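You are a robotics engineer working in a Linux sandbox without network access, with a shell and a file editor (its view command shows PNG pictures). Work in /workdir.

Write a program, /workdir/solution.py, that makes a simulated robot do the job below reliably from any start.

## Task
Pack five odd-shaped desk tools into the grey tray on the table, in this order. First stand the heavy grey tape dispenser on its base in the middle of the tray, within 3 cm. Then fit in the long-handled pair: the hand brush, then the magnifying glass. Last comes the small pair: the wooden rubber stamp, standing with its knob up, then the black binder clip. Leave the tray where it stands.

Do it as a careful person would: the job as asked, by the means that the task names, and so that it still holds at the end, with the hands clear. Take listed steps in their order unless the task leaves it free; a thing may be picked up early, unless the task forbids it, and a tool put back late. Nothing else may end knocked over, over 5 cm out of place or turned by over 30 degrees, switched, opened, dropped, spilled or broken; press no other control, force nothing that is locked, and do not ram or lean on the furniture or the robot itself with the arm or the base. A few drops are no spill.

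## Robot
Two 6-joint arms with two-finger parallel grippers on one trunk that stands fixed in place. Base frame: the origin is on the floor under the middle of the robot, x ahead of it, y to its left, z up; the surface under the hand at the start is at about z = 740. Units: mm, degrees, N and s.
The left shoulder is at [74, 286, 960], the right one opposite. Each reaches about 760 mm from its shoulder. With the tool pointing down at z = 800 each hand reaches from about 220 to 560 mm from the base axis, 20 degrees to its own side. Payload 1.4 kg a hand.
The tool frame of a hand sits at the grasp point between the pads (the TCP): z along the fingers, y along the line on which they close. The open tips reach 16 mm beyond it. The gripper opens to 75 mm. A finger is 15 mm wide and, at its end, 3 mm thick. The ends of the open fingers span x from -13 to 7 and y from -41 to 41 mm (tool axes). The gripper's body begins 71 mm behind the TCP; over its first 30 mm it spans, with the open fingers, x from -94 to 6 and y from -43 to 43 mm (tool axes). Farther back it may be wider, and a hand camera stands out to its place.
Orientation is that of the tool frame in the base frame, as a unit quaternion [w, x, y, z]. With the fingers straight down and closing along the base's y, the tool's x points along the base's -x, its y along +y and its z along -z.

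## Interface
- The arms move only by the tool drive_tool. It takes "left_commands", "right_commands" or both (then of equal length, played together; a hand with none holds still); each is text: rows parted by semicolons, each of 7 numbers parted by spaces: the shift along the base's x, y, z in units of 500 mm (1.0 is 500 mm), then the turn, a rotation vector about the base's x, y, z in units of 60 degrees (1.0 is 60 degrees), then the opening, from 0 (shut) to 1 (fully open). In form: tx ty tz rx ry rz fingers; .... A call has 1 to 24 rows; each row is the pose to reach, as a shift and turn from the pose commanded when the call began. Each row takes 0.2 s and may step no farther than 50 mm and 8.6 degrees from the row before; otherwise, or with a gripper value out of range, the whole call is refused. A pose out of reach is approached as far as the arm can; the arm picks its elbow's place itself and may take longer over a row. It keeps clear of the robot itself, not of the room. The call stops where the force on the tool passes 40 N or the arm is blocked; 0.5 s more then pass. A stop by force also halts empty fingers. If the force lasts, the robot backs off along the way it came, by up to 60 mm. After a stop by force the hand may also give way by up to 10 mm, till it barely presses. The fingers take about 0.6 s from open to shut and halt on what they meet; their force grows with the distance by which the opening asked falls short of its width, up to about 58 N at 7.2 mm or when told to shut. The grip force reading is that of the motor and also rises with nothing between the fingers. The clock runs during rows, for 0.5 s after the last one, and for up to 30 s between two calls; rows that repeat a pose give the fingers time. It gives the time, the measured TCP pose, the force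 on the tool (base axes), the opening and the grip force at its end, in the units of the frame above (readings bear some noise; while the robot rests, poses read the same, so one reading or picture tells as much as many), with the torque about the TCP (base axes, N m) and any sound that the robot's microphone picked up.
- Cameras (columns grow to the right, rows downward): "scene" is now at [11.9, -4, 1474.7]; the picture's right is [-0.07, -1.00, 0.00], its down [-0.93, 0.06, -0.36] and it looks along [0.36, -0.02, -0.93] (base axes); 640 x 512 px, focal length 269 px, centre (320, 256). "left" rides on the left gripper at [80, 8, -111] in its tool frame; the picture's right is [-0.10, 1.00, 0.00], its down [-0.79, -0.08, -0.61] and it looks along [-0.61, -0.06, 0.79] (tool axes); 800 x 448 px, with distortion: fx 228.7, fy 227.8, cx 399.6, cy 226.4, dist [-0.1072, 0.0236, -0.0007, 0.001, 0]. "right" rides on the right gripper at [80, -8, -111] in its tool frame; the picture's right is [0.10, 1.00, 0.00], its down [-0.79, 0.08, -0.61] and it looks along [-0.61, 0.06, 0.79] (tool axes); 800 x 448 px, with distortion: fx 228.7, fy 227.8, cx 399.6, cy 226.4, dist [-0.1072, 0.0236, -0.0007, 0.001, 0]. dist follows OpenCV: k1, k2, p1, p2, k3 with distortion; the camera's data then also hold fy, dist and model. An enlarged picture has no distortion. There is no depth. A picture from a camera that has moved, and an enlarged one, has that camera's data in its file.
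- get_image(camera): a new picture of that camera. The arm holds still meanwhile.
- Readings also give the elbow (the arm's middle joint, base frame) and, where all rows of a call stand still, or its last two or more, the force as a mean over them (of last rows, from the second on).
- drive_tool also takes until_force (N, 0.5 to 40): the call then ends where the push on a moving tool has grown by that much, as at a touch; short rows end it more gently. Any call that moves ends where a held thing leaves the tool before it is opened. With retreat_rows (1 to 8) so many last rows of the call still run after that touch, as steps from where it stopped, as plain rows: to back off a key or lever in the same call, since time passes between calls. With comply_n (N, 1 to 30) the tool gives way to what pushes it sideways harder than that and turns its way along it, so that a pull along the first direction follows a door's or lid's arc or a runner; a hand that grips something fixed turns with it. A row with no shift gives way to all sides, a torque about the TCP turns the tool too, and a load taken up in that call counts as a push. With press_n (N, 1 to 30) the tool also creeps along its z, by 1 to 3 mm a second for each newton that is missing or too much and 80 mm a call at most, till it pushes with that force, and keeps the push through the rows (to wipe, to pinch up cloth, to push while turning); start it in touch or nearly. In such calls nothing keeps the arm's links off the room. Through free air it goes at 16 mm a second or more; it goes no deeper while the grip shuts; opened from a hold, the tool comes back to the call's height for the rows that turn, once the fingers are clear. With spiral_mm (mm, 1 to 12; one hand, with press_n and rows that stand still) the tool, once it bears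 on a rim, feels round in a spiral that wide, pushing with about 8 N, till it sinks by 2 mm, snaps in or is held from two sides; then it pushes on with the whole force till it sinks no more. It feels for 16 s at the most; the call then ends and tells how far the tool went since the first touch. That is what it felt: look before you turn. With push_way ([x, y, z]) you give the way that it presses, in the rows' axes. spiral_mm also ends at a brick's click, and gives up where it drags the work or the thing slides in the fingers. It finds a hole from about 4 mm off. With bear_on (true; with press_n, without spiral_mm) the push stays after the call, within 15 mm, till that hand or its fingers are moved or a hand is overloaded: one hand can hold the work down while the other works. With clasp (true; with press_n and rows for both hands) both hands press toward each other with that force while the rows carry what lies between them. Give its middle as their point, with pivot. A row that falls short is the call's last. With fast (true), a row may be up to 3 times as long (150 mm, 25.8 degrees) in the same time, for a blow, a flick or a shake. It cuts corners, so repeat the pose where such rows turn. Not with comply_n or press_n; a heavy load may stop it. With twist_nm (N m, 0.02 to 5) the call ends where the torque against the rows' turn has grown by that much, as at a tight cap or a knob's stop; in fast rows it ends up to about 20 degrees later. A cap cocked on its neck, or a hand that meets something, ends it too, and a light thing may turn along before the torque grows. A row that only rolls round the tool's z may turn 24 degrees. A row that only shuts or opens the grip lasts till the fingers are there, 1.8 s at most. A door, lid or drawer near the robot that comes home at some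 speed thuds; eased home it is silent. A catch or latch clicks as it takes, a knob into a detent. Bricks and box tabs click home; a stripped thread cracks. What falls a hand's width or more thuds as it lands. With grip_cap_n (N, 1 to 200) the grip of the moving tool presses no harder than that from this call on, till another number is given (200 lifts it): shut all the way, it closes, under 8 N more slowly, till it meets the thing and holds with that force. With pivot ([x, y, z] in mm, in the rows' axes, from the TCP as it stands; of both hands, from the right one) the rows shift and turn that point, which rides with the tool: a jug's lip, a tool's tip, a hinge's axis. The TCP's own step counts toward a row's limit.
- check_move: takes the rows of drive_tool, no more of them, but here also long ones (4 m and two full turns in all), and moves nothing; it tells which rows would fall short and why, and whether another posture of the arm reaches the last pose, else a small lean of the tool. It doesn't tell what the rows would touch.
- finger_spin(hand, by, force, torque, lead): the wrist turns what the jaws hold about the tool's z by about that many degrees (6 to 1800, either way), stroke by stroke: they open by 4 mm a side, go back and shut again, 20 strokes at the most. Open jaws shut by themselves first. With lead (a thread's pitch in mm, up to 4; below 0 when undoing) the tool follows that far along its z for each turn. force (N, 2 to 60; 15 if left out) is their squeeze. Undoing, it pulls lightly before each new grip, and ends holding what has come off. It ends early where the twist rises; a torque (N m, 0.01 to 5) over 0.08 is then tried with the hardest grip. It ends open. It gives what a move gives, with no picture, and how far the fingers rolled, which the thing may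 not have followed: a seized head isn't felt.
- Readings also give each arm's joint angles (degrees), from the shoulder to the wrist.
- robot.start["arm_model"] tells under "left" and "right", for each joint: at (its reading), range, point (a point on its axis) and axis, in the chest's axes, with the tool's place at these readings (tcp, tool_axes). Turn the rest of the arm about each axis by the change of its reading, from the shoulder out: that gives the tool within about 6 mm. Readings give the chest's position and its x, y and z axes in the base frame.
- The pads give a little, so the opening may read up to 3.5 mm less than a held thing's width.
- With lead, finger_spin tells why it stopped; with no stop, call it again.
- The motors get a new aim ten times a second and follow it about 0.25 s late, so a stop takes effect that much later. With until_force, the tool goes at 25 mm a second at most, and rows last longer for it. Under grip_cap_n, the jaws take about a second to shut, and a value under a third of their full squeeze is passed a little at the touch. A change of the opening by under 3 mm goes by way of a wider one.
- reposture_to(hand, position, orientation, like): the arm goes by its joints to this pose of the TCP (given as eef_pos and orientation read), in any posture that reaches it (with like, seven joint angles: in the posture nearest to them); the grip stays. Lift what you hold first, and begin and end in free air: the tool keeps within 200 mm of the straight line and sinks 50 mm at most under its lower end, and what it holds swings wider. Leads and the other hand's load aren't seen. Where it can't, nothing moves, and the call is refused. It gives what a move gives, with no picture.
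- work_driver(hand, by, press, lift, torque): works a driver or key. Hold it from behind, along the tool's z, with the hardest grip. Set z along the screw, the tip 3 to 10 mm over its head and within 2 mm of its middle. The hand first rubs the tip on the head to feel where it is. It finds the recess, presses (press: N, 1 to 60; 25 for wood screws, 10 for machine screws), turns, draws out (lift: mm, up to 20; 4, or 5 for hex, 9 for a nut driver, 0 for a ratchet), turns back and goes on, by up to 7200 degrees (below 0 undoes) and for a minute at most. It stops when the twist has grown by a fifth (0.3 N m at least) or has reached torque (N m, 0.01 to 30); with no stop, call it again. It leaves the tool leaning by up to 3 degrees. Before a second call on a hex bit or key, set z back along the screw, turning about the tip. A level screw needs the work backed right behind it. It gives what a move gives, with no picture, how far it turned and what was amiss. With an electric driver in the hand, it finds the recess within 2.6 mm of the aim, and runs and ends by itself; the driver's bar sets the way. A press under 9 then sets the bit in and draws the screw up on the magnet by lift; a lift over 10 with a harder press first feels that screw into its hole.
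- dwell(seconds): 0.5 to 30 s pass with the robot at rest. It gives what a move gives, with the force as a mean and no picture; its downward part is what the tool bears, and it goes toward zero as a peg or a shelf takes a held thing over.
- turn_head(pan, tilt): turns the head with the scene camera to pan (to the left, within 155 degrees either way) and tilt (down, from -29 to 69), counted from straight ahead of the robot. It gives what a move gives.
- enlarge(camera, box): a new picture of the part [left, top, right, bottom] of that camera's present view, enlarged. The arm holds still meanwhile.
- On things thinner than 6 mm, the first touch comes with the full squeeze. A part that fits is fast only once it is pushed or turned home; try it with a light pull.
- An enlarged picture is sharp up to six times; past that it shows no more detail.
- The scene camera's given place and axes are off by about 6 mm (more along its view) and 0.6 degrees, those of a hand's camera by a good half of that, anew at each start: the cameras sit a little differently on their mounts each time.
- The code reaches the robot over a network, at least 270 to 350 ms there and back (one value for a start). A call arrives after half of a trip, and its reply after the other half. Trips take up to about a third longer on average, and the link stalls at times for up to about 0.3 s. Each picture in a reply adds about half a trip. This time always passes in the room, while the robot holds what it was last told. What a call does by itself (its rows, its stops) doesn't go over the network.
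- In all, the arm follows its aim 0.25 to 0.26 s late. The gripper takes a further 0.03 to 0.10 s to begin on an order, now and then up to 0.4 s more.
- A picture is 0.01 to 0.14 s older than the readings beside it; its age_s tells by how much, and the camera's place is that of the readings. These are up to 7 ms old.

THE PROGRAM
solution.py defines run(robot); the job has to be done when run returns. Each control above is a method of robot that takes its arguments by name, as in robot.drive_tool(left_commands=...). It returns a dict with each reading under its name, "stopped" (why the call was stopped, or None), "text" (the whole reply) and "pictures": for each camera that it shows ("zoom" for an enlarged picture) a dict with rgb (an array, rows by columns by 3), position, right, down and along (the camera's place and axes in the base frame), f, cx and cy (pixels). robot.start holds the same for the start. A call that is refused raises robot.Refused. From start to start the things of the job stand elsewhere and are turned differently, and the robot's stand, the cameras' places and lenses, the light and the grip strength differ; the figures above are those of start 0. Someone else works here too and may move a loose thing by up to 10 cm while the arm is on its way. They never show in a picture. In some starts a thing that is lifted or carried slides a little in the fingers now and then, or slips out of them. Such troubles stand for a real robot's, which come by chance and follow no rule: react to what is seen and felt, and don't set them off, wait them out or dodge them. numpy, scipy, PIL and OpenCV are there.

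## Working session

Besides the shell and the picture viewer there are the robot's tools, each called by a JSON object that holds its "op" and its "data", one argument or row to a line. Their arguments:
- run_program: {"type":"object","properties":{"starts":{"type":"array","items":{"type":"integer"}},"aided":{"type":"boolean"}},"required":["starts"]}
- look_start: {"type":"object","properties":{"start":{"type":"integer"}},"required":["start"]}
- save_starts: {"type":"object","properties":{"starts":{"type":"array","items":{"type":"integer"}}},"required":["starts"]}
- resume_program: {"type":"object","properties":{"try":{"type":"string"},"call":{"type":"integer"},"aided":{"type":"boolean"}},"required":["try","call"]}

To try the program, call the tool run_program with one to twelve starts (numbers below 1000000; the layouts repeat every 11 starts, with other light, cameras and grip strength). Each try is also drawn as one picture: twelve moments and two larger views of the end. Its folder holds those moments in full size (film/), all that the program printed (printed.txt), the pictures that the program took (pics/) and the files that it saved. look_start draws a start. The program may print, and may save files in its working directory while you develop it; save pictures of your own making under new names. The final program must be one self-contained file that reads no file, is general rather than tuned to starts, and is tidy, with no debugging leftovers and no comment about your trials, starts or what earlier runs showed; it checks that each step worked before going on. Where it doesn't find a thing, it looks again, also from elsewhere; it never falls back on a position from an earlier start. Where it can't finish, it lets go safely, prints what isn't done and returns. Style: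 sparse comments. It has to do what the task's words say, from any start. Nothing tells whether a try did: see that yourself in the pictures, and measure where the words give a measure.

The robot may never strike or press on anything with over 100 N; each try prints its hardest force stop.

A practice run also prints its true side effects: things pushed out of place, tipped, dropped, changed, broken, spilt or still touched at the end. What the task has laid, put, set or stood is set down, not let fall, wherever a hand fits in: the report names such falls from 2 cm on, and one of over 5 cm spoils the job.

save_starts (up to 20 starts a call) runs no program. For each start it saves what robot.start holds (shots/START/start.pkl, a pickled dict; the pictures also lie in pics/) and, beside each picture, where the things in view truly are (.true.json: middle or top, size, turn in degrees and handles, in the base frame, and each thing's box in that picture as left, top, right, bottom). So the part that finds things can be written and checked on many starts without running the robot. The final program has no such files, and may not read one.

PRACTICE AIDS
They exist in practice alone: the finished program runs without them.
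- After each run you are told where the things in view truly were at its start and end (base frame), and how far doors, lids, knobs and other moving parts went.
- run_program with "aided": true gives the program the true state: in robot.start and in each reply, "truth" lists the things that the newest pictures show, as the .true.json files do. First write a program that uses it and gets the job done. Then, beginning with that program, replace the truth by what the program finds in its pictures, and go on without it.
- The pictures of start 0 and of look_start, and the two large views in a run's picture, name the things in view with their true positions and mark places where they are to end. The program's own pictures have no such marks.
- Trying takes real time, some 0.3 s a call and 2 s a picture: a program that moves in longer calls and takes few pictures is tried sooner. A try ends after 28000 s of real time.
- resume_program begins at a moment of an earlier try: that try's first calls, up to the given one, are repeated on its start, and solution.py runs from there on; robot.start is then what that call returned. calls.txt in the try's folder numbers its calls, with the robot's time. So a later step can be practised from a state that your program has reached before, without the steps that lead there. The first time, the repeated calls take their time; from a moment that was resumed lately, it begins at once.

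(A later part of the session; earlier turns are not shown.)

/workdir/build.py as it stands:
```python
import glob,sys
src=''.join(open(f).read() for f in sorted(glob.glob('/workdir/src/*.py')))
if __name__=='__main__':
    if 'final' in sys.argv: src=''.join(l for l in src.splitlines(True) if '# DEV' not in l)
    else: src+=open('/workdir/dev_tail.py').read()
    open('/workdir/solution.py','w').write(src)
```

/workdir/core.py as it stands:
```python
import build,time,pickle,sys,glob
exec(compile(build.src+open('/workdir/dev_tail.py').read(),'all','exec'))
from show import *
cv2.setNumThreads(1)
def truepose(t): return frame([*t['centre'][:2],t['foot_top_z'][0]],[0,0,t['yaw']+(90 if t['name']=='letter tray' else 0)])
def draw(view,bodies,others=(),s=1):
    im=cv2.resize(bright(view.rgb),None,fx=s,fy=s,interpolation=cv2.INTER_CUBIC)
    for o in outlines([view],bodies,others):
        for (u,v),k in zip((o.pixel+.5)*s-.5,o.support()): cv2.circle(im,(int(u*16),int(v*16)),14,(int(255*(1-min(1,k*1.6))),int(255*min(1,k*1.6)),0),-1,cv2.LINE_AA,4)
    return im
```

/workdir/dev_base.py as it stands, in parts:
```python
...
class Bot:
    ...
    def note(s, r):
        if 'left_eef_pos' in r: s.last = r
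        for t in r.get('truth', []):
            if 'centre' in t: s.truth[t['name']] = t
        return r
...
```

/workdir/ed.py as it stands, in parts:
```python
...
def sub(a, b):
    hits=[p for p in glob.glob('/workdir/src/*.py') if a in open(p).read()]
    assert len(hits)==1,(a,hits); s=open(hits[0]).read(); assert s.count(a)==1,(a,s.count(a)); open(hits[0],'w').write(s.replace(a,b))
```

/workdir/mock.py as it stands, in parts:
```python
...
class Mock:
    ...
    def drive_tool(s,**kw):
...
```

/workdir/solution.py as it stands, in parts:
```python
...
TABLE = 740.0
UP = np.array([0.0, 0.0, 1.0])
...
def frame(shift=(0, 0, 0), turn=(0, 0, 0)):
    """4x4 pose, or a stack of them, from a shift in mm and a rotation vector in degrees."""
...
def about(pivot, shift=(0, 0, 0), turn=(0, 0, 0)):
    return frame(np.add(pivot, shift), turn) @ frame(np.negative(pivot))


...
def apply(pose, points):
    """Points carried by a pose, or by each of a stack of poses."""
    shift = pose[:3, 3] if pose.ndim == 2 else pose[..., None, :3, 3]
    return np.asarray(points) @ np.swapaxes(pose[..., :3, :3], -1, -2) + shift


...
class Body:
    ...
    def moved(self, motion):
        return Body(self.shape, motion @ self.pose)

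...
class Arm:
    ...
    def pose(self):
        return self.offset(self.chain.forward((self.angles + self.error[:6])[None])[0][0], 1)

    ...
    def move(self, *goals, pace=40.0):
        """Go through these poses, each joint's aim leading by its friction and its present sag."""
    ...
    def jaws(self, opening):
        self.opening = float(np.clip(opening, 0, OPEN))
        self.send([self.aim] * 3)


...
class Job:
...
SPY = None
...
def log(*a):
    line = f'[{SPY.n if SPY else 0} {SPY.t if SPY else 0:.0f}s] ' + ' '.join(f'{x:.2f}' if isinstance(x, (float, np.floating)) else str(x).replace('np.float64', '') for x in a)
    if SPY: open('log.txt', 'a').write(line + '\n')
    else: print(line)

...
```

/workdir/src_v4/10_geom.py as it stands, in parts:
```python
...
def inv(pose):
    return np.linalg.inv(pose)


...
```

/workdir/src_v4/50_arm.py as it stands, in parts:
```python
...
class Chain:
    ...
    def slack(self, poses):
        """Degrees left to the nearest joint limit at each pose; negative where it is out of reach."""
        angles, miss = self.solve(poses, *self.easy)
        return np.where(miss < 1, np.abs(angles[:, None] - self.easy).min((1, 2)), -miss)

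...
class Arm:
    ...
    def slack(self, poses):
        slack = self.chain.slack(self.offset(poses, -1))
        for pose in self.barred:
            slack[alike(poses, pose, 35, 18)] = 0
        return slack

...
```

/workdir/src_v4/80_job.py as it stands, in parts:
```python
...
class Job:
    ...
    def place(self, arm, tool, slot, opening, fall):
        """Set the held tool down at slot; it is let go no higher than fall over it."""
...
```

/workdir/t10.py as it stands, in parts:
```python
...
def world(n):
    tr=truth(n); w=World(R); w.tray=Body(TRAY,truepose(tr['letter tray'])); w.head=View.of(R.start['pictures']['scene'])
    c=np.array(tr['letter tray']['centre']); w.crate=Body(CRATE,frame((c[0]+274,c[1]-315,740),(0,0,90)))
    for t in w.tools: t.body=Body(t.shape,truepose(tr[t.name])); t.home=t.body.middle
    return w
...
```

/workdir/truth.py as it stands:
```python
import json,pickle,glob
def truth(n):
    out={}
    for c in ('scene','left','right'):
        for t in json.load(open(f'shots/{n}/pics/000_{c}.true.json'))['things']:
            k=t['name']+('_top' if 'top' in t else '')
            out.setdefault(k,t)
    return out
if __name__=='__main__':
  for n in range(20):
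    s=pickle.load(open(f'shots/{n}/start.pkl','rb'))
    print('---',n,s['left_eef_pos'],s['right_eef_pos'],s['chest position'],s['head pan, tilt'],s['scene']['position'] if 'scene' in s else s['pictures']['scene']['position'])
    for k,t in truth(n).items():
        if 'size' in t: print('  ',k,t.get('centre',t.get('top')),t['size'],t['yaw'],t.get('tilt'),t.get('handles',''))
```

```bash
cd /workdir; grep -v " move \| route \| unmoved \| settled \| tray \| error " runs/022_start83/log.txt | cut -c1-260 | sed -n 30,130p; ls runs/022_start83 | head -80; cat dev_tail.py
```

```text
[57 109s] left [  8.4 -16.4   4. ] yaw 140 tilt 0 | true [  8. -15.  40.] yaw 140 tilt 0
[61 117s] option left (c0.5 p[404.6 193.1 797.6] yaw9 lean10 roll-0 open58 tilt0) (c2.2 p[436.7  77.8 801.6] yaw-10 lean10 roll0 open58 tilt0)
[63 117s] plan hand brush left (c0.5 p[404.6 193.1 797.6] yaw9 lean10 roll-0 open58 tilt0) 
[65 123s] observe left [ 0.2  3.  -0.6 -1.1  1.1 -0.3] 0.39 ta:0.45/1203 ha:0.30/659 ma:0.46/543 bi:0.12/134
[65 123s] target 0.30 0.21
[67 126s] observe left [-1.   1.1  0.1 -0.  -0.2  0.2] 0.42 ta:0.42/1163 ha:0.30/551 ma:0.49/375 bi:0.23/202
[67 126s] target 0.30 0.25
[72 134s] at grasp [-0.7  0.1 -1.3] [ 0.3  0.2 -0.3]
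[74 138s] grip 35.80 32.40
[80 145s] held 0.47 346.63 [ 2.3  0.1 -1.3  0.3  0.9  0.1] 0.49
[80 145s] observe left [ 0.6 -4.3 -0.6 -0.3  0.1 -0.3] 0.38 ta:0.48/1141 ma:0.49/714 ru:0.49/369 bi:0.25/110
[80 145s] end 2 (c-0.3 p[437.2  77.7 803. ] yaw-10 lean10 roll-0 open62 tilt0) [12. 72.  4.] -10.22
[85 151s] held 0.46 346.63 [ 2.2  0.1 -0.3 -0.1  2.   0.2] 0.48
[85 151s] observe left [ 0.2 -0.3  0.2 -0.1  0.   0. ] 0.39 ta:0.46/1115 ma:0.48/712 ru:0.50/85 bi:0.16/134
[91 159s] down 2.08 [-0.8  0.5 -2. ]
[93 162s] sprang [ 1.8 -0.2  1.2] [12.  71.7  4. ] yaw -10 tilt 0 | true [12. 71. 43.] yaw -10 tilt 0
[96 165s] observe left [-0.4 -0.3 -0.   0.1  0.  -0. ] 0.38 ta:0.48/1268 ha:0.28/663 ma:0.50/729 ru:0.49/388 bi:0.27/116
[96 165s] left [10.8 70.3  4. ] yaw -10 tilt 0 | true [12. 71. 43.] yaw -10 tilt 0
[100 172s] option left (c1.1 p[554.9 335.7 758.6] yaw17 lean20 roll0 open42 tilt0) (c3.7 p[345.9 -50.3 762.5] yaw-25 lean20 roll0 open34 tilt0)
[102 172s] plan magnifying glass left (c1.1 p[554.9 335.7 758.6] yaw17 lean20 roll0 open42 tilt0) 
[104 179s] observe left [0.3 6.  0.7 0.6 0.6 0.4] 0.46 ha:0.27/17 ma:0.56/553
[104 179s] target 0.82 0.48
[106 182s] observe left [-0.7  0.7 -0.6  0.1 -0.6 -0.3] 0.56 ma:0.58/569
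[106 182s] target 0.81 0.47
[107 185s] trouble the fingers don't get down round the magnifying glass
[112 192s] option left (c1.9 p[570.3 340.4 758.6] yaw17 lean20 roll0 open44 tilt0) (c5.1 p[360.3 -57.1 762.5] yaw-25 lean20 roll0 open36 tilt0)
[114 192s] plan magnifying glass left (c1.9 p[570.3 340.4 758.6] yaw17 lean20 roll0 open44 tilt0) 
[116 200s] observe left [ 0.9  0.3 -0.7 -0.6 -0.5 -0.5] 0.48 ma:0.61/482
[116 200s] target 0.87 0.38
[118 203s] observe left [-0.3 -1.1  0.4 -0.1 -0.  -0.2] 0.63 ma:0.63/462
[118 203s] target 0.88 0.37
[121 209s] at grasp [ 0.1  0.3 -2.1] [ 0.1 -0.3  0.1]
[123 212s] grip 18.90 18.06
[129 222s] held 0.27 432.77 [ 0.3  0.2  1.2  0.  -4.7  1.2] 0.55
[129 222s] observe left [-2.5 -4.3  1.4 -0.2  0.5  1. ] 0.41 ta:0.41/863 ha:0.35/524 ru:0.49/341 bi:0.35/86
[129 222s] end 0 (c0.9 p[359.5 -56.9 765.7] yaw-24 lean16 roll-0 open37 tilt0) [-57.  -60.    4.6] 154.78
[134 228s] held 0.48 445.71 [ 1.3 -0.2  1.5  0.7 -1.8 -0.9] 0.49
[134 228s] observe left [ 0.8 -1.7 -0.2  0.1 -0.3  0.3] 0.35 ta:0.40/870 ha:0.24/460 ru:0.50/358
[141 238s] down -0.63 [-0.6 -1.5  0.8]
[143 241s] sprang [ 0.2  0.2 -0.2] [-56.6 -62.    4.6] yaw 155 tilt 0 | true [-56. -62.  13.] yaw 155 tilt 0
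[146 244s] observe left [-1.   1.8  0.9 -0.3  0.2 -0.4] 0.39 ta:0.44/1159 ha:0.34/556 ma:0.31/491 ru:0.47/340 bi:0.18/106
[146 244s] left [-58.9 -61.7   4.6] yaw 155 tilt 0 | true [-56. -62.  13.] yaw 155 tilt 0
[150 251s] option right (c1.8 p[ 455.4 -171.7  758. ] yaw-42 lean0 roll-0 open58 tilt15) (c7.1 p[280.4  40.2 762. ] yaw-60 lean0 roll0 open58 tilt0)
[150 251s] option left (c8.6 p[ 346.5 -345.3  799.6] yaw-54 lean60 roll-0 open57 tilt-8) (c21.6 p[515.4 -59.6 803.8] yaw-0 lean60 roll0 open57 tilt0)
[150 251s] option right (c0.9 p[ 346. -347.  802.] yaw-24 lean20 roll-0 open57 tilt0) (c2.8 p[522.6 -52.1 806.1] yaw30 lean20 roll0 open57 tilt0)
[152 251s] plan rubber stamp right (c0.9 p[ 346. -347.  802.] yaw-24 lean20 roll-0 open57 tilt0) 
[154 261s] observe right [ 2.1  1.8 -1.2 -0.8 -0.9  0.1] 0.37 ta:0.33/765 ha:0.28/128 ma:0.39/117 ru:0.47/276 bi:0.33/280
[154 261s] target 0.76 0.32
[156 264s] observe right [-0.6 -0.8  0.3 -0.1 -0.1  0. ] 0.38 ta:0.29/214 ma:0.27/54 ru:0.51/278 bi:0.33/254
[156 264s] target 0.79 0.29
[160 270s] at grasp [-0.6  1.9 -0.9] [-0.1  0.4  0.2]
[162 274s] grip 29.90 30.58
[167 282s] held 0.37 119.47 [ 0.2  0.1 -0.3 -0.5 -5.6  0.2] 0.51
[167 282s] observe right [-0.3  5.2  0.3  0.6  0.1  0.1] 0.52 ta:0.51/1236 ha:0.37/801
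[167 282s] end 150 (c7.1 p[511.3 -70.4 806.9] yaw45 lean14 roll-0 open48 tilt0) [111. -78.   4.] 104.78
[171 287s] held 0.41 114.68 [ 0.5 -0.  -0.2 -0.2 -0.5  0.1] 0.42
[171 287s] observe right [ 3.1 -2.4  3.2 -0.1  0.  -0.3] 0.46 ta:0.44/1330 ha:0.36/833 ma:0.46/434
[171 287s] end 149 (c9.3 p[281.9  49.9 806.9] yaw75 lean14 roll-0 open56 tilt0) [-120.   42.    4.] 134.78
[176 295s] held 0.43 114.68 [ 0.2 -0.   0.8 -0.8 -1.9  0.1] 0.46
[176 295s] observe right [-4.4  2.9 -5.6  0.4 -0.1 -0.4] 0.47 ta:0.49/1417 ha:0.34/620 ma:0.40/362
[176 295s] end 65 (c5.5 p[507.7 -60.3 806.9] yaw15 lean14 roll-0 open48 tilt0) [108. -69.   4.] 74.78
[182 304s] held 0.52 114.68 [-0.1  0.1  0.4 -0.5 -0.4  0.2] 0.55
[182 304s] observe right [ 4.1 -2.2  2.9 -0.2  0.   0.2] 0.50 ta:0.53/1173 ha:0.40/723 ma:0.24/60 bi:0.43/129
[182 304s] end 149 (c9.3 p[281.9  49.9 806.9] yaw75 lean14 roll-0 open56 tilt0) [-120.   42.    4.] 134.78
[186 310s] held 0.43 114.68 [ 1.2 -0.1 -0.3 -0.5 -2.2  0.1] 0.44
[186 310s] observe right [-3.8  4.2 -2.4  0.5  0.   0.1] 0.47 ta:0.49/1426 ha:0.36/619 ma:0.40/319
[186 310s] end 65 (c5.8 p[507.7 -60.3 806.9] yaw15 lean14 roll-0 open48 tilt0) [108. -69.   4.] 74.78
[191 318s] held 0.52 114.68 [-0.2  0.1  0.6 -0.6 -0.6  0.2] 0.56
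[191 318s] observe right [ 3.1 -0.9  3.3 -0.4  0.   0.2] 0.50 ta:0.55/1246 ha:0.37/742 ma:0.15/85 bi:0.46/220
[191 318s] end 149 (c9.3 p[281.9  49.9 806.9] yaw75 lean14 roll-0 open56 tilt0) [-120.   42.    4.] 134.78
[195 324s] held 0.45 114.68 [ 1.3 -0.1 -0.4 -0.4 -2.2  0.1] 0.47
[195 324s] observe right [-3.8  0.6 -3.8  0.2  0.  -0.2] 0.46 ta:0.47/1411 ha:0.33/619 ma:0.40/333
[195 324s] end 65 (c5.8 p[507.7 -60.3 806.9] yaw15 lean14 roll-0 open48 tilt0) [108. -69.   4.] 74.78
[199 330s] held 0.52 114.68 [ 0.1  0.1  0.2 -0.5 -0.7  0.1] 0.55
[199 330s] observe right [ 8.7 -0.3 12.3  0.6 -1.8 -0.1] 0.49 ta:0.53/1264 ha:0.36/750 ma:0.25/97 bi:0.45/228
[199 330s] end 149 (c9.3 p[281.9  49.9 806.9] yaw75 lean14 roll-0 open56 tilt0) [-120.   42.    4.] 134.78
[200 330s] trouble no place was found for the rubber stamp as it is held
[222 359s] find rubber stamp 0.89 [ -38.9 -349.     0. ] yaw 38 tilt 0 | true [ -40. -348.   39.] yaw 38 tilt 0
[222 359s] option right (c1.8 p[ 455.4 -171.8  757.9] yaw-41 lean0 roll-0 open58 tilt15) (c7.3 p[283.4  40.2 762. ] yaw-60 lean0 roll0 open50 tilt0)
[222 359s] option left (c8.5 p[ 360.1 -336.   799.8] yaw-52 lean60 roll-0 open57 tilt-8) (c21.3 p[509.5 -47.6 803.8] yaw-0 lean60 roll0 open57 tilt0)
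[222 359s] option right (c0.8 p[ 359.4 -339.3  802.2] yaw8 lean20 roll-0 open56 tilt0) (c3.1 p[516.5 -55.  806.1] yaw30 lean20 roll0 open56 tilt0)
[224 359s] plan rubber stamp right (c0.8 p[ 359.4 -339.3  802.2] yaw8 lean20 roll-0 open56 tilt0) 
[226 370s] observe right [ -5.5  -3.4 -11.2  -0.9   2.1   0.7] 0.36 ta:0.36/1422 ha:0.27/772 ma:0.37/469 ru:0.45/277 bi:0.31/226
[226 370s] target 0.73 0.62
[228 373s] observe right [-1.6 -1.9  0.1 -0.  -0.1 -0.3] 0.36 ta:0.36/1369 ha:0.30/598 ma:0.43/409 ru:0.46/267 bi:0.31/216
[228 373s] target 0.74 0.27
[232 380s] at grasp [ 0.8  0.7 -1.3] [ 0.1  0.3 -0.4]
[234 383s] grip 29.80 30.44
[239 391s] held 0.58 188.29 [-3.4  0.1  3.2 -0.5  0.7  0.2] 0.62
[239 391s] observe right [-0.6  4.6  2.  -0.1 -0.3 -0. ] 0.52 ta:0.51/1307 ha:0.38/814
[239 391s] end 7 (c0.3 p[515.5 -55.6 807.1] yaw30 lean20 roll-0 open48 tilt0) [117. -63.   4.] 59.78
[245 397s] held 0.46 188.29 [-2.   0.1  2.  -0.3  0.4  0.1] 0.46
[245 397s] observe right [-0.3 -1.3 -1.1  0.3  0.1 -0.1] 0.53 ta:0.58/1222 ha:0.31/641 ma:0.50/27
[251 406s] down -0.96 [ 0.6 -0.9  0.8]
[253 409s] sprang [-0.2  1.1 -0.6] [117.4 -64.    4. ] yaw 60 tilt 0 | true [117. -61.  43.] yaw 60 tilt 0
[256 412s] observe right [ 0.5 -0.   1.4 -0.2 -0.2 -0.2] 0.52 ta:0.51/1196 ha:0.38/816 ru:0.42/270
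[256 412s] left [117.  -63.3   4. ] yaw 60 tilt 0 | true [117. -61.  43.] yaw 60 tilt 0
[260 419s] option right (c1.8 p[ 455.4 -171.7  757.9] yaw-42 lean0 roll-0 open58 tilt15) (c7.3 p[283.4  40.2 762. ] yaw-60 lean0 roll0 open50 tilt0)
[262 419s] plan binder clip right (c1.8 p[ 455.4 -171.7  757.9] yaw-42 lean0 roll-0 open58 tilt15) 
[264 427s] observe right [-2.3 -1.9 -0.9 -0.2 -0.6  0.1] 0.45 ta:0.56/644 ha:0.31/275 ma:0.31/173 ru:0.37/287 bi:0.34/234
[264 427s] target 0.64 0.53
calls.pkl
calls.txt
film
film.png
i029.jpg
i029.pkl
i075.jpg
i075.pkl
i124.jpg
i124.pkl
i163.jpg
i163.pkl
i235.jpg
i235.pkl
i285.jpg
i285.pkl
log.txt
o014.jpg
o014.pkl
o016.jpg
o016.pkl
o020.jpg
o020.pkl
o022.jpg
o022.pkl
o034.jpg
o034.pkl
o041.jpg
o041.pkl
o046.jpg
o046.pkl
o057.jpg
o057.pkl
o065.jpg
o065.pkl
o067.jpg
o067.pkl
o080.jpg
o080.pkl
o085.jpg
o085.pkl
o096.jpg
o096.pkl
o104.jpg
o104.pkl
o106.jpg
o106.pkl
o116.jpg
o116.pkl
o118.jpg
o118.pkl
o129.jpg
o129.pkl
o134.jpg
o134.pkl
o146.jpg
o146.pkl
o154.jpg
o154.pkl
o156.jpg
o156.pkl
o167.jpg
o167.pkl
o171.jpg
o171.pkl
o176.jpg
o176.pkl
o182.jpg
o182.pkl
o186.jpg
o186.pkl
o191.jpg
o191.pkl
o195.jpg
o195.pkl
o199.jpg
o199.pkl
o226.jpg
o226.pkl
o228.jpg


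import pickle, time
np.set_printoptions(precision=1, suppress=True, linewidth=200)
SPY = None
NAMES = ('letter tray', 'tape dispenser', 'hand brush', 'magnifying glass', 'rubber stamp', 'binder clip')

class Spy:
    def __init__(s, robot):
        global SPY
        SPY = s; s.r = robot; s.start = robot.start; s.Refused = robot.Refused; s.truth = {}; s.n = 0; s.t = 0; s.k = 0; s.t0 = time.time(); s.lines = []
        s.see(robot.start)
        pickle.dump((0, 'start', {}, {k: v for k, v in robot.start.items() if k not in ('pictures', 'text', 'truth')}), open('calls.pkl', 'ab'))
    def see(s, r):
        s.t = r.get('t', s.t)
        for t in r.get('truth', []):
            if 'centre' in t and t['name'] in NAMES: s.truth[t['name']] = t
    def __getattr__(s, name):
        def call(**kw):
            r = getattr(s.r, name)(**kw); s.n += 1; s.see(r)
            pickle.dump((s.n, name, kw, {k: v for k, v in r.items() if k not in ('pictures', 'text', 'truth')}), open('calls.pkl', 'ab'))
            if r.get('stopped'): log('STOPPED', r['stopped'])
            for line in r['text'].splitlines():
                if 'sound' in line or 'heard' in line: log('SOUND', line)
            return r
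        return call
    def finish(s):
        log('end; real', time.time() - s.t0, 'cpu', time.process_time())

def log(*a):
    line = f'[{SPY.n if SPY else 0} {SPY.t if SPY else 0:.0f}s] ' + ' '.join(f'{x:.2f}' if isinstance(x, (float, np.floating)) else str(x).replace('np.float64', '') for x in a)
    if SPY: open('log.txt', 'a').write(line + '\n')
    else: print(line)

def describe(p):
    return f'(c{p.cost:.1f} p{p.pose[:3, 3]} yaw{wrap(heading(p.pose[:3, 1]) - 90):.0f} lean{slant(-p.pose[:3, 2]):.0f} roll{90 - slant(p.pose[:3, 1]):.0f} open{p.opening:.0f} tilt{p.tilt})'

def check(world, tool):
    if not tool.body: return 'NONE'
    p = inv(world.tray.pose) @ tool.body.pose
    out = f'{p[:3, 3]} yaw {heading(p[:3, 0]):.0f} tilt {slant(p[:3, 2]):.0f}'
    if SPY and tool.name in SPY.truth and 'letter tray' in SPY.truth:
        t, y = SPY.truth[tool.name], SPY.truth['letter tray']
        q = apply(inv(frame((*y['centre'][:2], TABLE), (0, 0, y['yaw'] + 90))), t['centre'])
        out += f" | true {q} yaw {t['yaw'] - y['yaw'] - 90:.0f} tilt {t.get('tilt')}"
    return out

def sketch(view, bodies, tag='o'):
    if not SPY: return
    im = (np.clip(view.rgb / np.percentile(view.rgb, 99), 0, 1) ** .7 * 255).astype(np.uint8)
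    for o in outlines([view], bodies):
        for (u, v), k in zip(o.pixel, o.support()):
            cv2.circle(im, (int(u * 16), int(v * 16)), 10, (int(255 * (1 - min(1, k * 1.6))), int(255 * min(1, k * 1.6)), 0), -1, cv2.LINE_AA, 4)
    cv2.putText(im, str(SPY.n), (5, 25), 0, .9, (255, 0, 255), 2)
    cv2.imwrite(f'{tag}{SPY.n:03d}.jpg', im[..., ::-1], [cv2.IMWRITE_JPEG_QUALITY, 88])
    pickle.dump(dict(pose=view.pose, f=view.f, centre=view.centre, n=SPY.n, poses=[(len(b.shape.corners), b.pose) for b in bodies], truth=dict(SPY.truth)), open(f'{tag}{SPY.n:03d}.pkl', 'wb'))
```

```bash
cd /workdir; grep "^\[10[2-9] " runs/022_start83/log.txt | cut -c1-220; grep "^\[11[0-9] \|^\[12[0-3] " runs/022_start83/log.txt | grep "move\|error" | cut -c1-220;  grep "^\[26[4-9] \|^\[27[0-9] " runs/022_start83/log.txt | grep -v "move\|error" | cut -c1-220
```

```text
[102 172s] plan magnifying glass left (c1.1 p[554.9 335.7 758.6] yaw17 lean20 roll0 open42 tilt0) 
[102 172s] route [0.0]
[103 179s] move l [554.9 335.7 858.6] left [-1.   1.5  0.6] [-0.1 -0.1  0.2] sag [-0.3  0.5 -1.1  0.3 -0.  -0.1]
[104 179s] settled [ 0.2 -0.3  0.6] [-0.  -0.1 -0. ]
[104 179s] observe left [0.3 6.  0.7 0.6 0.6 0.4] 0.46 ha:0.27/17 ma:0.56/553
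[104 179s] target 0.82 0.48
[104 179s] error [  0.6  -0.6   0.1  -0.5   2.2  -3.1 -11.  -11.5  -2. ] [-0.8 -3.4 -0.6 -0.1 -0.8 -0.2]
[105 182s] move l [556.6 333.3 792.5] left [-3.5 -2.7  1.4] [ 0.1  0.2 -0.1] sag [-0.1 -0.2  0.   0.3  0.1  0. ]
[106 182s] settled [-0.   0.1  0.2] [-0.1  0.  -0. ]
[106 182s] observe left [-0.7  0.7 -0.6  0.1 -0.6 -0.3] 0.56 ma:0.58/569
[106 182s] target 0.81 0.47
[106 182s] error [  0.7  -0.7   0.1  -0.5   2.3  -2.9 -10.7 -11.3  -2.2] [-0.3 -3.4 -0.1 -0.2 -0.2  0. ]
[107 185s] move l [556.2 335.2 792.5] left [3.7 0.6 7. ] [-0.4 -1.   0. ] sag [-0.2 -0.9 -0.2  0.2 -0.3  0.1]
[107 185s] trouble the fingers don't get down round the magnifying glass
[109 189s] move l [550.  334.9 855.1] left [-0.  -0.4 -0.3] [-0.2 -0.1 -0. ] sag [-0.  -0.3 -0.2  0.  -0.1 -0. ]
[109 189s] route [0.0]
[110 192s] move l [200.2 520.1 960. ] left [-0.7  2.  -2.5] [-0.4  0.2 -0.3] sag [-0.4  0.3 -0.2 -0.1 -0.2 -0.7]
[112 192s] unmoved tape dispenser 0.53 0.80 False 0.22 [  8.9 -15.7   4.3] yaw 140 tilt 0 | true [  8. -15.  40.] yaw 140 tilt 0
[112 192s] unmoved hand brush 0.37 0.56 False 0.13 [12.  71.3  4.1] yaw -10 tilt 0 | true [12. 71. 43.] yaw -10 tilt 0
[112 192s] unmoved magnifying glass 0.58 0.91 False 1.41 [151.9 325.7   0.6] yaw -163 tilt 0 | true [151. 326.   9.] yaw -163 tilt 0
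[112 192s] unmoved rubber stamp 0.49 0.95 False 0.07 [ -52.6 -358.6   -0.1] yaw 36 tilt 0 | true [ -54. -357.   39.] yaw 36 tilt 0
[112 192s] unmoved binder clip 0.35 0.99 False 0.04 [  43.3 -172.1   -0. ] yaw 48 tilt 0 | true [  42. -171.    8.] yaw 49 tilt 0
[115 200s] move l [570.3 340.4 858.6] left [ 2.1 -4.6 -1.6] [ 0.1 -0.3  0.4] sag [ 0.2  0.5 -0.2 -0.6  0.2  0.2]
[116 200s] error [  0.7  -0.8   0.1  -0.4   2.4  -2.8 -10.5 -11.5  -2.5] [-1.1 -3.1  0.5  0.4  0.2  0.5]
[117 203s] move l [570.2 338.2 792.5] left [-3.   1.1  2.3] [-0.1  0.2  0.1] sag [ 0.  -0.   0.3 -0.1  0.2  0.1]
[118 203s] error [  0.8  -0.7   0.1  -0.3   2.4  -2.8 -10.5 -11.6  -2.3] [-0.7 -1.8  0.1  0.5  0.2  0.6]
[119 206s] move l [571.5 338.2 792.5] left [-0.7 -1.5 -1.3] [-0.1 -0.4 -0.2] sag [ 0.2 -0.6  1.4 -1.3  0.2  0. ]
[120 208s] move l [571.5 338.2 770.5] left [-0.3  2.   1.2] [-0.2  0.3  0.2] sag [-0.1 -0.4  0.8 -0.6  0.1  0. ]
[121 209s] move l [571.5 338.2 758.5] left [ 0.9 -0.  -1.9] [-0.   0.3  0.2] sag [-0.1  0.3 -0.2  0.   0.1  0.2]
[264 427s] settled [1.1 0.1 0.9] [-0.1  0.  -0. ]
[264 427s] observe right [-2.3 -1.9 -0.9 -0.2 -0.6  0.1] 0.45 ta:0.56/644 ha:0.31/275 ma:0.31/173 ru:0.37/287 bi:0.34/234
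[264 427s] target 0.64 0.53
[266 430s] settled [ 1.2 -0.4  0.6] [-0.2  0.1 -0.1]
[266 430s] observe right [ 1.9 -0.2 -1.4  0.2  0.3 -0. ] 0.43 ta:0.42/583 ha:0.34/186 ma:0.29/112 ru:0.45/317 bi:0.01/229
[266 430s] target 0.01 0.77
[266 430s] trouble the binder clip isn't where it was
[268 435s] route [0.0]
[271 439s] tray 0.39
[272 439s] find binder clip 0.74 [ -14.1 -243.9   -0. ] yaw 44 tilt 0 | true [ -15. -242.    8.] yaw 43 tilt 0
[272 439s] option left (c10.6 p[ 391.3 -241.8  757.9] yaw-28 lean40 roll-0 open62 tilt-8) (c21.0 p[291.   42.3 762. ] yaw48 lean40 roll0 open48 tilt0)
[272 439s] option right (c0.1 p[ 397.  -244.1  758. ] yaw-46 lean0 roll0 open58 tilt0) (c5.8 p[280.4  40.2 762. ] yaw-60 lean0 roll0 open58 tilt0)
[274 439s] plan binder clip right (c0.1 p[ 397.  -244.1  758. ] yaw-46 lean0 roll0 open58 tilt0) 
[274 439s] route [0.0]
[276 448s] settled [ 1.1 -0.1  0.4] [-0.1 -0.  -0. ]
[276 448s] observe right [ 2.1  0.4 -1.2 -0.3  0.4 -0. ] 0.46 ta:0.46/607 ha:0.31/47 ma:0.29/109 ru:0.42/359 bi:0.41/224
[276 448s] target 0.71 0.67
[278 451s] settled [ 1.3 -0.5  0.3] [-0.1  0.1 -0. ]
[278 451s] observe right [ 0.7 -3.3 -0.5  0.6  0.4 -0. ] 0.47 ta:0.35/274 ma:0.38/57 ru:0.51/287 bi:0.44/219
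[278 451s] target 0.74 0.63
```

```bash
cd /workdir; cat ed.py; cat > /tmp/p1.py <<'EOF'
from ed import sub
sub("""            if miss > max(0.7 * before, 6):
                break""", """            if min(miss, before) > 6 and miss > 0.7 * before:
                break""")
sub("""def rate(arm, room, poses, widths, costs, tilts=(0,), leeway=0.0, most_lift=6.0, batch=150):""",
    """def rate(arm, room, poses, widths, costs, tilts=(0,), leeway=0.0, most_lift=6.0, least_slack=3.0, batch=150):""")
sub("""        part, slack = part[slack > 3], slack[slack > 3]
""", """        part, slack = part[slack > least_slack], slack[slack > least_slack]
""")
sub("""np.where(least > 3, 6 * np.exp""", """np.where(least > least_slack, 6 * np.exp""")
sub("""        failures = 0
        for _ in range(8):
            try:""", """        failures, favour = 0, 2.0
        for _ in range(8):
            try:""")
sub("""                favour = 2.0 * (np.arange(len(costs)) == chosen)
                ends = rate(arm, room, places @ inv(arm.held.pose), np.full(len(costs), arm.width), costs - favour, most_lift=12)
""", """                ends = rate(arm, room, places @ inv(arm.held.pose), np.full(len(costs), arm.width),
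                            costs - favour * (np.arange(len(costs)) == chosen), most_lift=12, least_slack=0.5)
""")
sub("""                    return self.place(arm, tool, places[chosen], ends[chosen].opening, min(9 + lift + 4 * failures, 19))
""", """                    return self.place(arm, tool, places[chosen], ends[chosen].opening, min(9 + lift + 4 * failures, 19))
                favour += 4
""")
sub("""                failures += 1
                if failures == 4:""", """                failures, favour = failures + 1, 2.0
                if failures == 4:""")
EOF
python /tmp/p1.py 2>&1 || PYTHONPATH=. python /tmp/p1.py; cat x_sway.py | head -40; cat mock.py | head -120
```

```text
import glob
def sub(a, b):
    hits=[p for p in glob.glob('/workdir/src/*.py') if a in open(p).read()]
    assert len(hits)==1,(a,hits); s=open(hits[0]).read(); assert s.count(a)==1,(a,s.count(a)); open(hits[0],'w').write(s.replace(a,b))

def run(robot):
    robot = Spy(robot); job = Job(robot); job.clear_away()
    for arm, s in zip(job.arms[:1], (1,)):
        for q in [(-1, 55, 47, 70, 89, 40), (-1, 55, 47, 60, 89, 40), (-1, 55, 47, 50, 89, 40), (-1, 55, 47, 70, 89, 0), (33, 55, 38, 70, 95, 26), (33, 55, 38, 60, 95, 26), (33, 45, 58, 70, 95, 26), (10, 35, 70, 70, 95, 26), (-1, 55, 47, 70, 89, 80)]:
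            goal = arm.chain.forward(np.array([q], float))[0][0]
            if goal[2, 3] < 865: log('skip', q, goal[:3, 3]); continue
            with suppress(Trouble):
                arm.move(frame((-80, 0, 0)) @ goal); arm.move(goal)
            P = [arm.read[:3, 3]]; J = [arm.angles]; T = []
            for k in range(6):
                r = robot.dwell(seconds=0.5); arm.note(r); P.append(arm.read[:3, 3]); J.append(arm.angles); T.append(np.linalg.norm(r[arm.side + '_wrist_torque']) * 10)
            P = np.array(P); log('sway', q, P[-1], 'dz', P[:, 2] - P[-1, 2], 'dx', P[:, 0] - P[-1, 0], 'ptp', np.ptp(J, axis=0), max(T))
        job.clear_away()
"""logic smoke test: ideal robot, vision replaced by truth, with injected troubles"""
from core import *
from truth import truth
G=log.__globals__
class Mock:
    class Refused(Exception): pass
    def __init__(s,n,slip,seed):
        s.start=pickle.load(open('shots/0/start.pkl','rb')); s.rng=np.random.default_rng(seed); s.slip=slip; s.n=0
        s.tr=truth(n); s.true={t:truepose(s.tr[t]) for t in NAMES}
        s.pose={}; s.width={}; s.held={}
        for side in ('left','right'):
            w,x,y,z=s.start[side+'_orientation']; s.pose[side]=frame(s.start[side+'_eef_pos'],Rotation.from_quat([x,y,z,w]).as_rotvec(degrees=True)); s.width[side]=75.; s.held[side]=None
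        s.cmd=dict(s.pose)
    def reply(s):
        r=dict(stopped=None)
        for side,p in s.pose.items():
            x,y,z,w=Rotation.from_matrix(p[:3,:3]).as_quat(); r[side+'_orientation']=[w,x,y,z]; r[side+'_eef_pos']=p[:3,3]; r[side+'_gripper_width']=s.width[side]
        return r
    def drop(s,side,fall):
        t,h=s.held[side]; p=s.pose[side]@h; rest=t.rest_like(p) if not fall else t.rests[s.rng.integers(len(t.rests))]
        q=p@inv(rest); g=s.job.world.ground(p[:3,3]); s.true[t.name]=frame((*q[:2,3],g),heading(q[:3,0])*UP)@rest; s.held[side]=None
        print('   mock:', 'SLIP' if fall else 'let go', t.name, 'from', round(apply(p,t.shape.corners)[:,2].min()-g,1))
    def check_move(s,**kw): return dict(text="every row is in reach")
    def drive_tool(s,**kw):
        s.n+=1
        for side in ('left','right'):
            if side+'_commands' not in kw: continue
            rows=np.array([r.split() for r in kw[side+'_commands'].split(';')],float); assert len(rows)<=24
            st=np.diff(np.vstack([np.zeros(6),rows[:,:6]]),axis=0); assert np.linalg.norm(st[:,:3],axis=1).max()*500<50
            r=rows[-1]; c=s.cmd[side]; s.cmd[side]=c=about(c[:3,3],r[:3]*500,r[3:6]*60)@c; p=c.copy(); o=r[6]*75
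            if s.held[side]:
                t,h=s.held[side]; pts=apply(p@h,t.shape.corners); low=pts[:,2].min()-s.job.world.ground(pts.mean(0))
                if low<0: p[2,3]-=low
            s.pose[side]=p
            if s.held[side]:
                if o>s.width[side]: s.drop(side,False); s.width[side]=o
                elif low>10 and s.rng.random()<s.slip: s.drop(side,True); s.width[side]=0
            else:
                if o<s.width[side]-3:
                    for t in s.job.world.tools:
                        h=inv(p)@s.true[t.name]; x,y,z=apply(h,t.points).T; b=(z<16)&(x<8)&(x>z-20)&(np.abs(y)<s.width[side]/2)&(z>-50)
                        if b.any() and np.ptp(y[b])>o: s.held[side]=(t,h); o=np.ptp(y[b])
                s.width[side]=o
        return s.reply()
def patch(m):
    def find_tray(w):
        w.tray=Body(TRAY,m.true['letter tray']); c=np.array(m.tr['letter tray']['centre']); w.crate=Body(CRATE,frame((c[0]+274,c[1]-315,740),(0,0,90))); return [1]
    def survey(w,views=None):
        for t in w.tools: t.body=Body(t.shape,m.true[t.name])
        return []
    def observe(w,arm,rough,target=None):
        if arm.held: arm.held=Body(arm.held.shape,m.held[arm.side][1])
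        return None,[]
    World.find_tray=find_tray; World.survey=survey; World.observe=observe; World.find=lambda *a:True
    World.turn_head=lambda w,*a:setattr(w,'head',View.of(m.start['pictures']['scene'])); Arm.calibrate=lambda a:None
    Arm.picture=lambda a,*k:View.of(m.start['pictures'][a.side]).at(a.mount)
    G['FRICTION']=np.zeros(6)
    G['log']=lambda *a: a[0] in ('plan',) and print('  ',*a)
if __name__=='__main__':
    slip=float(sys.argv[1])
    for n in map(int,sys.argv[2:]):
        m=Mock(n%11,slip,n); patch(m); t0=time.time(); m.job=Job(m); print('--',n); m.job.run(); print('calls',m.n,'cpu',round(time.time()-t0))
```

```bash
cd /workdir; grep -n "least_slack\|favour\|min(miss, before)" src/*.py; cat > x_fault.py <<'EOF'

_pick = Job.pick
_done = set()
def pick(self, arm, tool, grasp, width):
    _pick(self, arm, tool, grasp, width)
    rng = np.random.default_rng(int(abs(SPY.start['left_eef_pos'][0] * 10 + SPY.start['right_eef_pos'][1] * 70)) + len(tool.name))
    k = self.world.tools.index(tool)
    if arm.held and tool.name not in _done and k in FAULTS:
        _done.add(tool.name)
        body = arm.held.moved(arm.pose)
        axis = {1: body.pose[:3, 0] * rng.choice([-1, 1]), 3: frame(turn=rng.uniform(0, 360) * UP)[:3, 0], 4: frame(turn=rng.uniform(0, 360) * UP)[:3, 0]}.get(k, UP)
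        angle = {1: 30, 3: 35, 4: 35}.get(k, 0)
        for sign in (1, -1):
            motion = about(body.middle, turn=sign * axis * angle)
            low = apply(motion @ body.pose, tool.shape.corners)[:, 2].min() - TABLE
            goal = frame((0, 0, (60 if k == 4 else 25) - low)) @ motion @ arm.pose
            if arm.slack(goal[None])[0] > 0: break
        with suppress(Trouble):
            arm.move(goal, pace=15)
            arm.robot.drive_tool(**{arm.side + '_commands': '0 0 0 0 0 0 1; 0 0 0 0 0 0 1; 0 0 0 0 0 0 1'})
            held, arm.held = arm.held, None
            arm.opening = 75
            arm.move(frame((0, 0, 70)) @ arm.pose)
            arm.held = held
            log('trouble INJECTED', tool.name)
            arm.jaws(0)
Job.pick = pick
FAULTS = (1, 3, 4)
EOF
python build.py; cat x_fault.py >> solution.py; python -c "import ast;ast.parse(open('solution.py').read())"
```

```text
src/50_arm.py:253:            if min(miss, before) > 6 and miss > 0.7 * before:
src/70_plan.py:70:def rate(arm, room, poses, widths, costs, tilts=(0,), leeway=0.0, most_lift=6.0, least_slack=3.0, batch=150):
src/70_plan.py:83:        part, slack = part[slack > least_slack], slack[slack > least_slack]
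src/70_plan.py:87:            price = costs[part] + abs(tilt) / 12 + np.where(least > least_slack, 6 * np.exp(-np.abs(least) / 6), np.inf)
src/80_job.py:132:        failures, favour = 0, 2.0
src/80_job.py:142:                            costs - favour * (np.arange(len(costs)) == chosen), most_lift=12, least_slack=0.5)
src/80_job.py:151:                favour += 4
src/80_job.py:157:                failures, favour = failures + 1, 2.0
```

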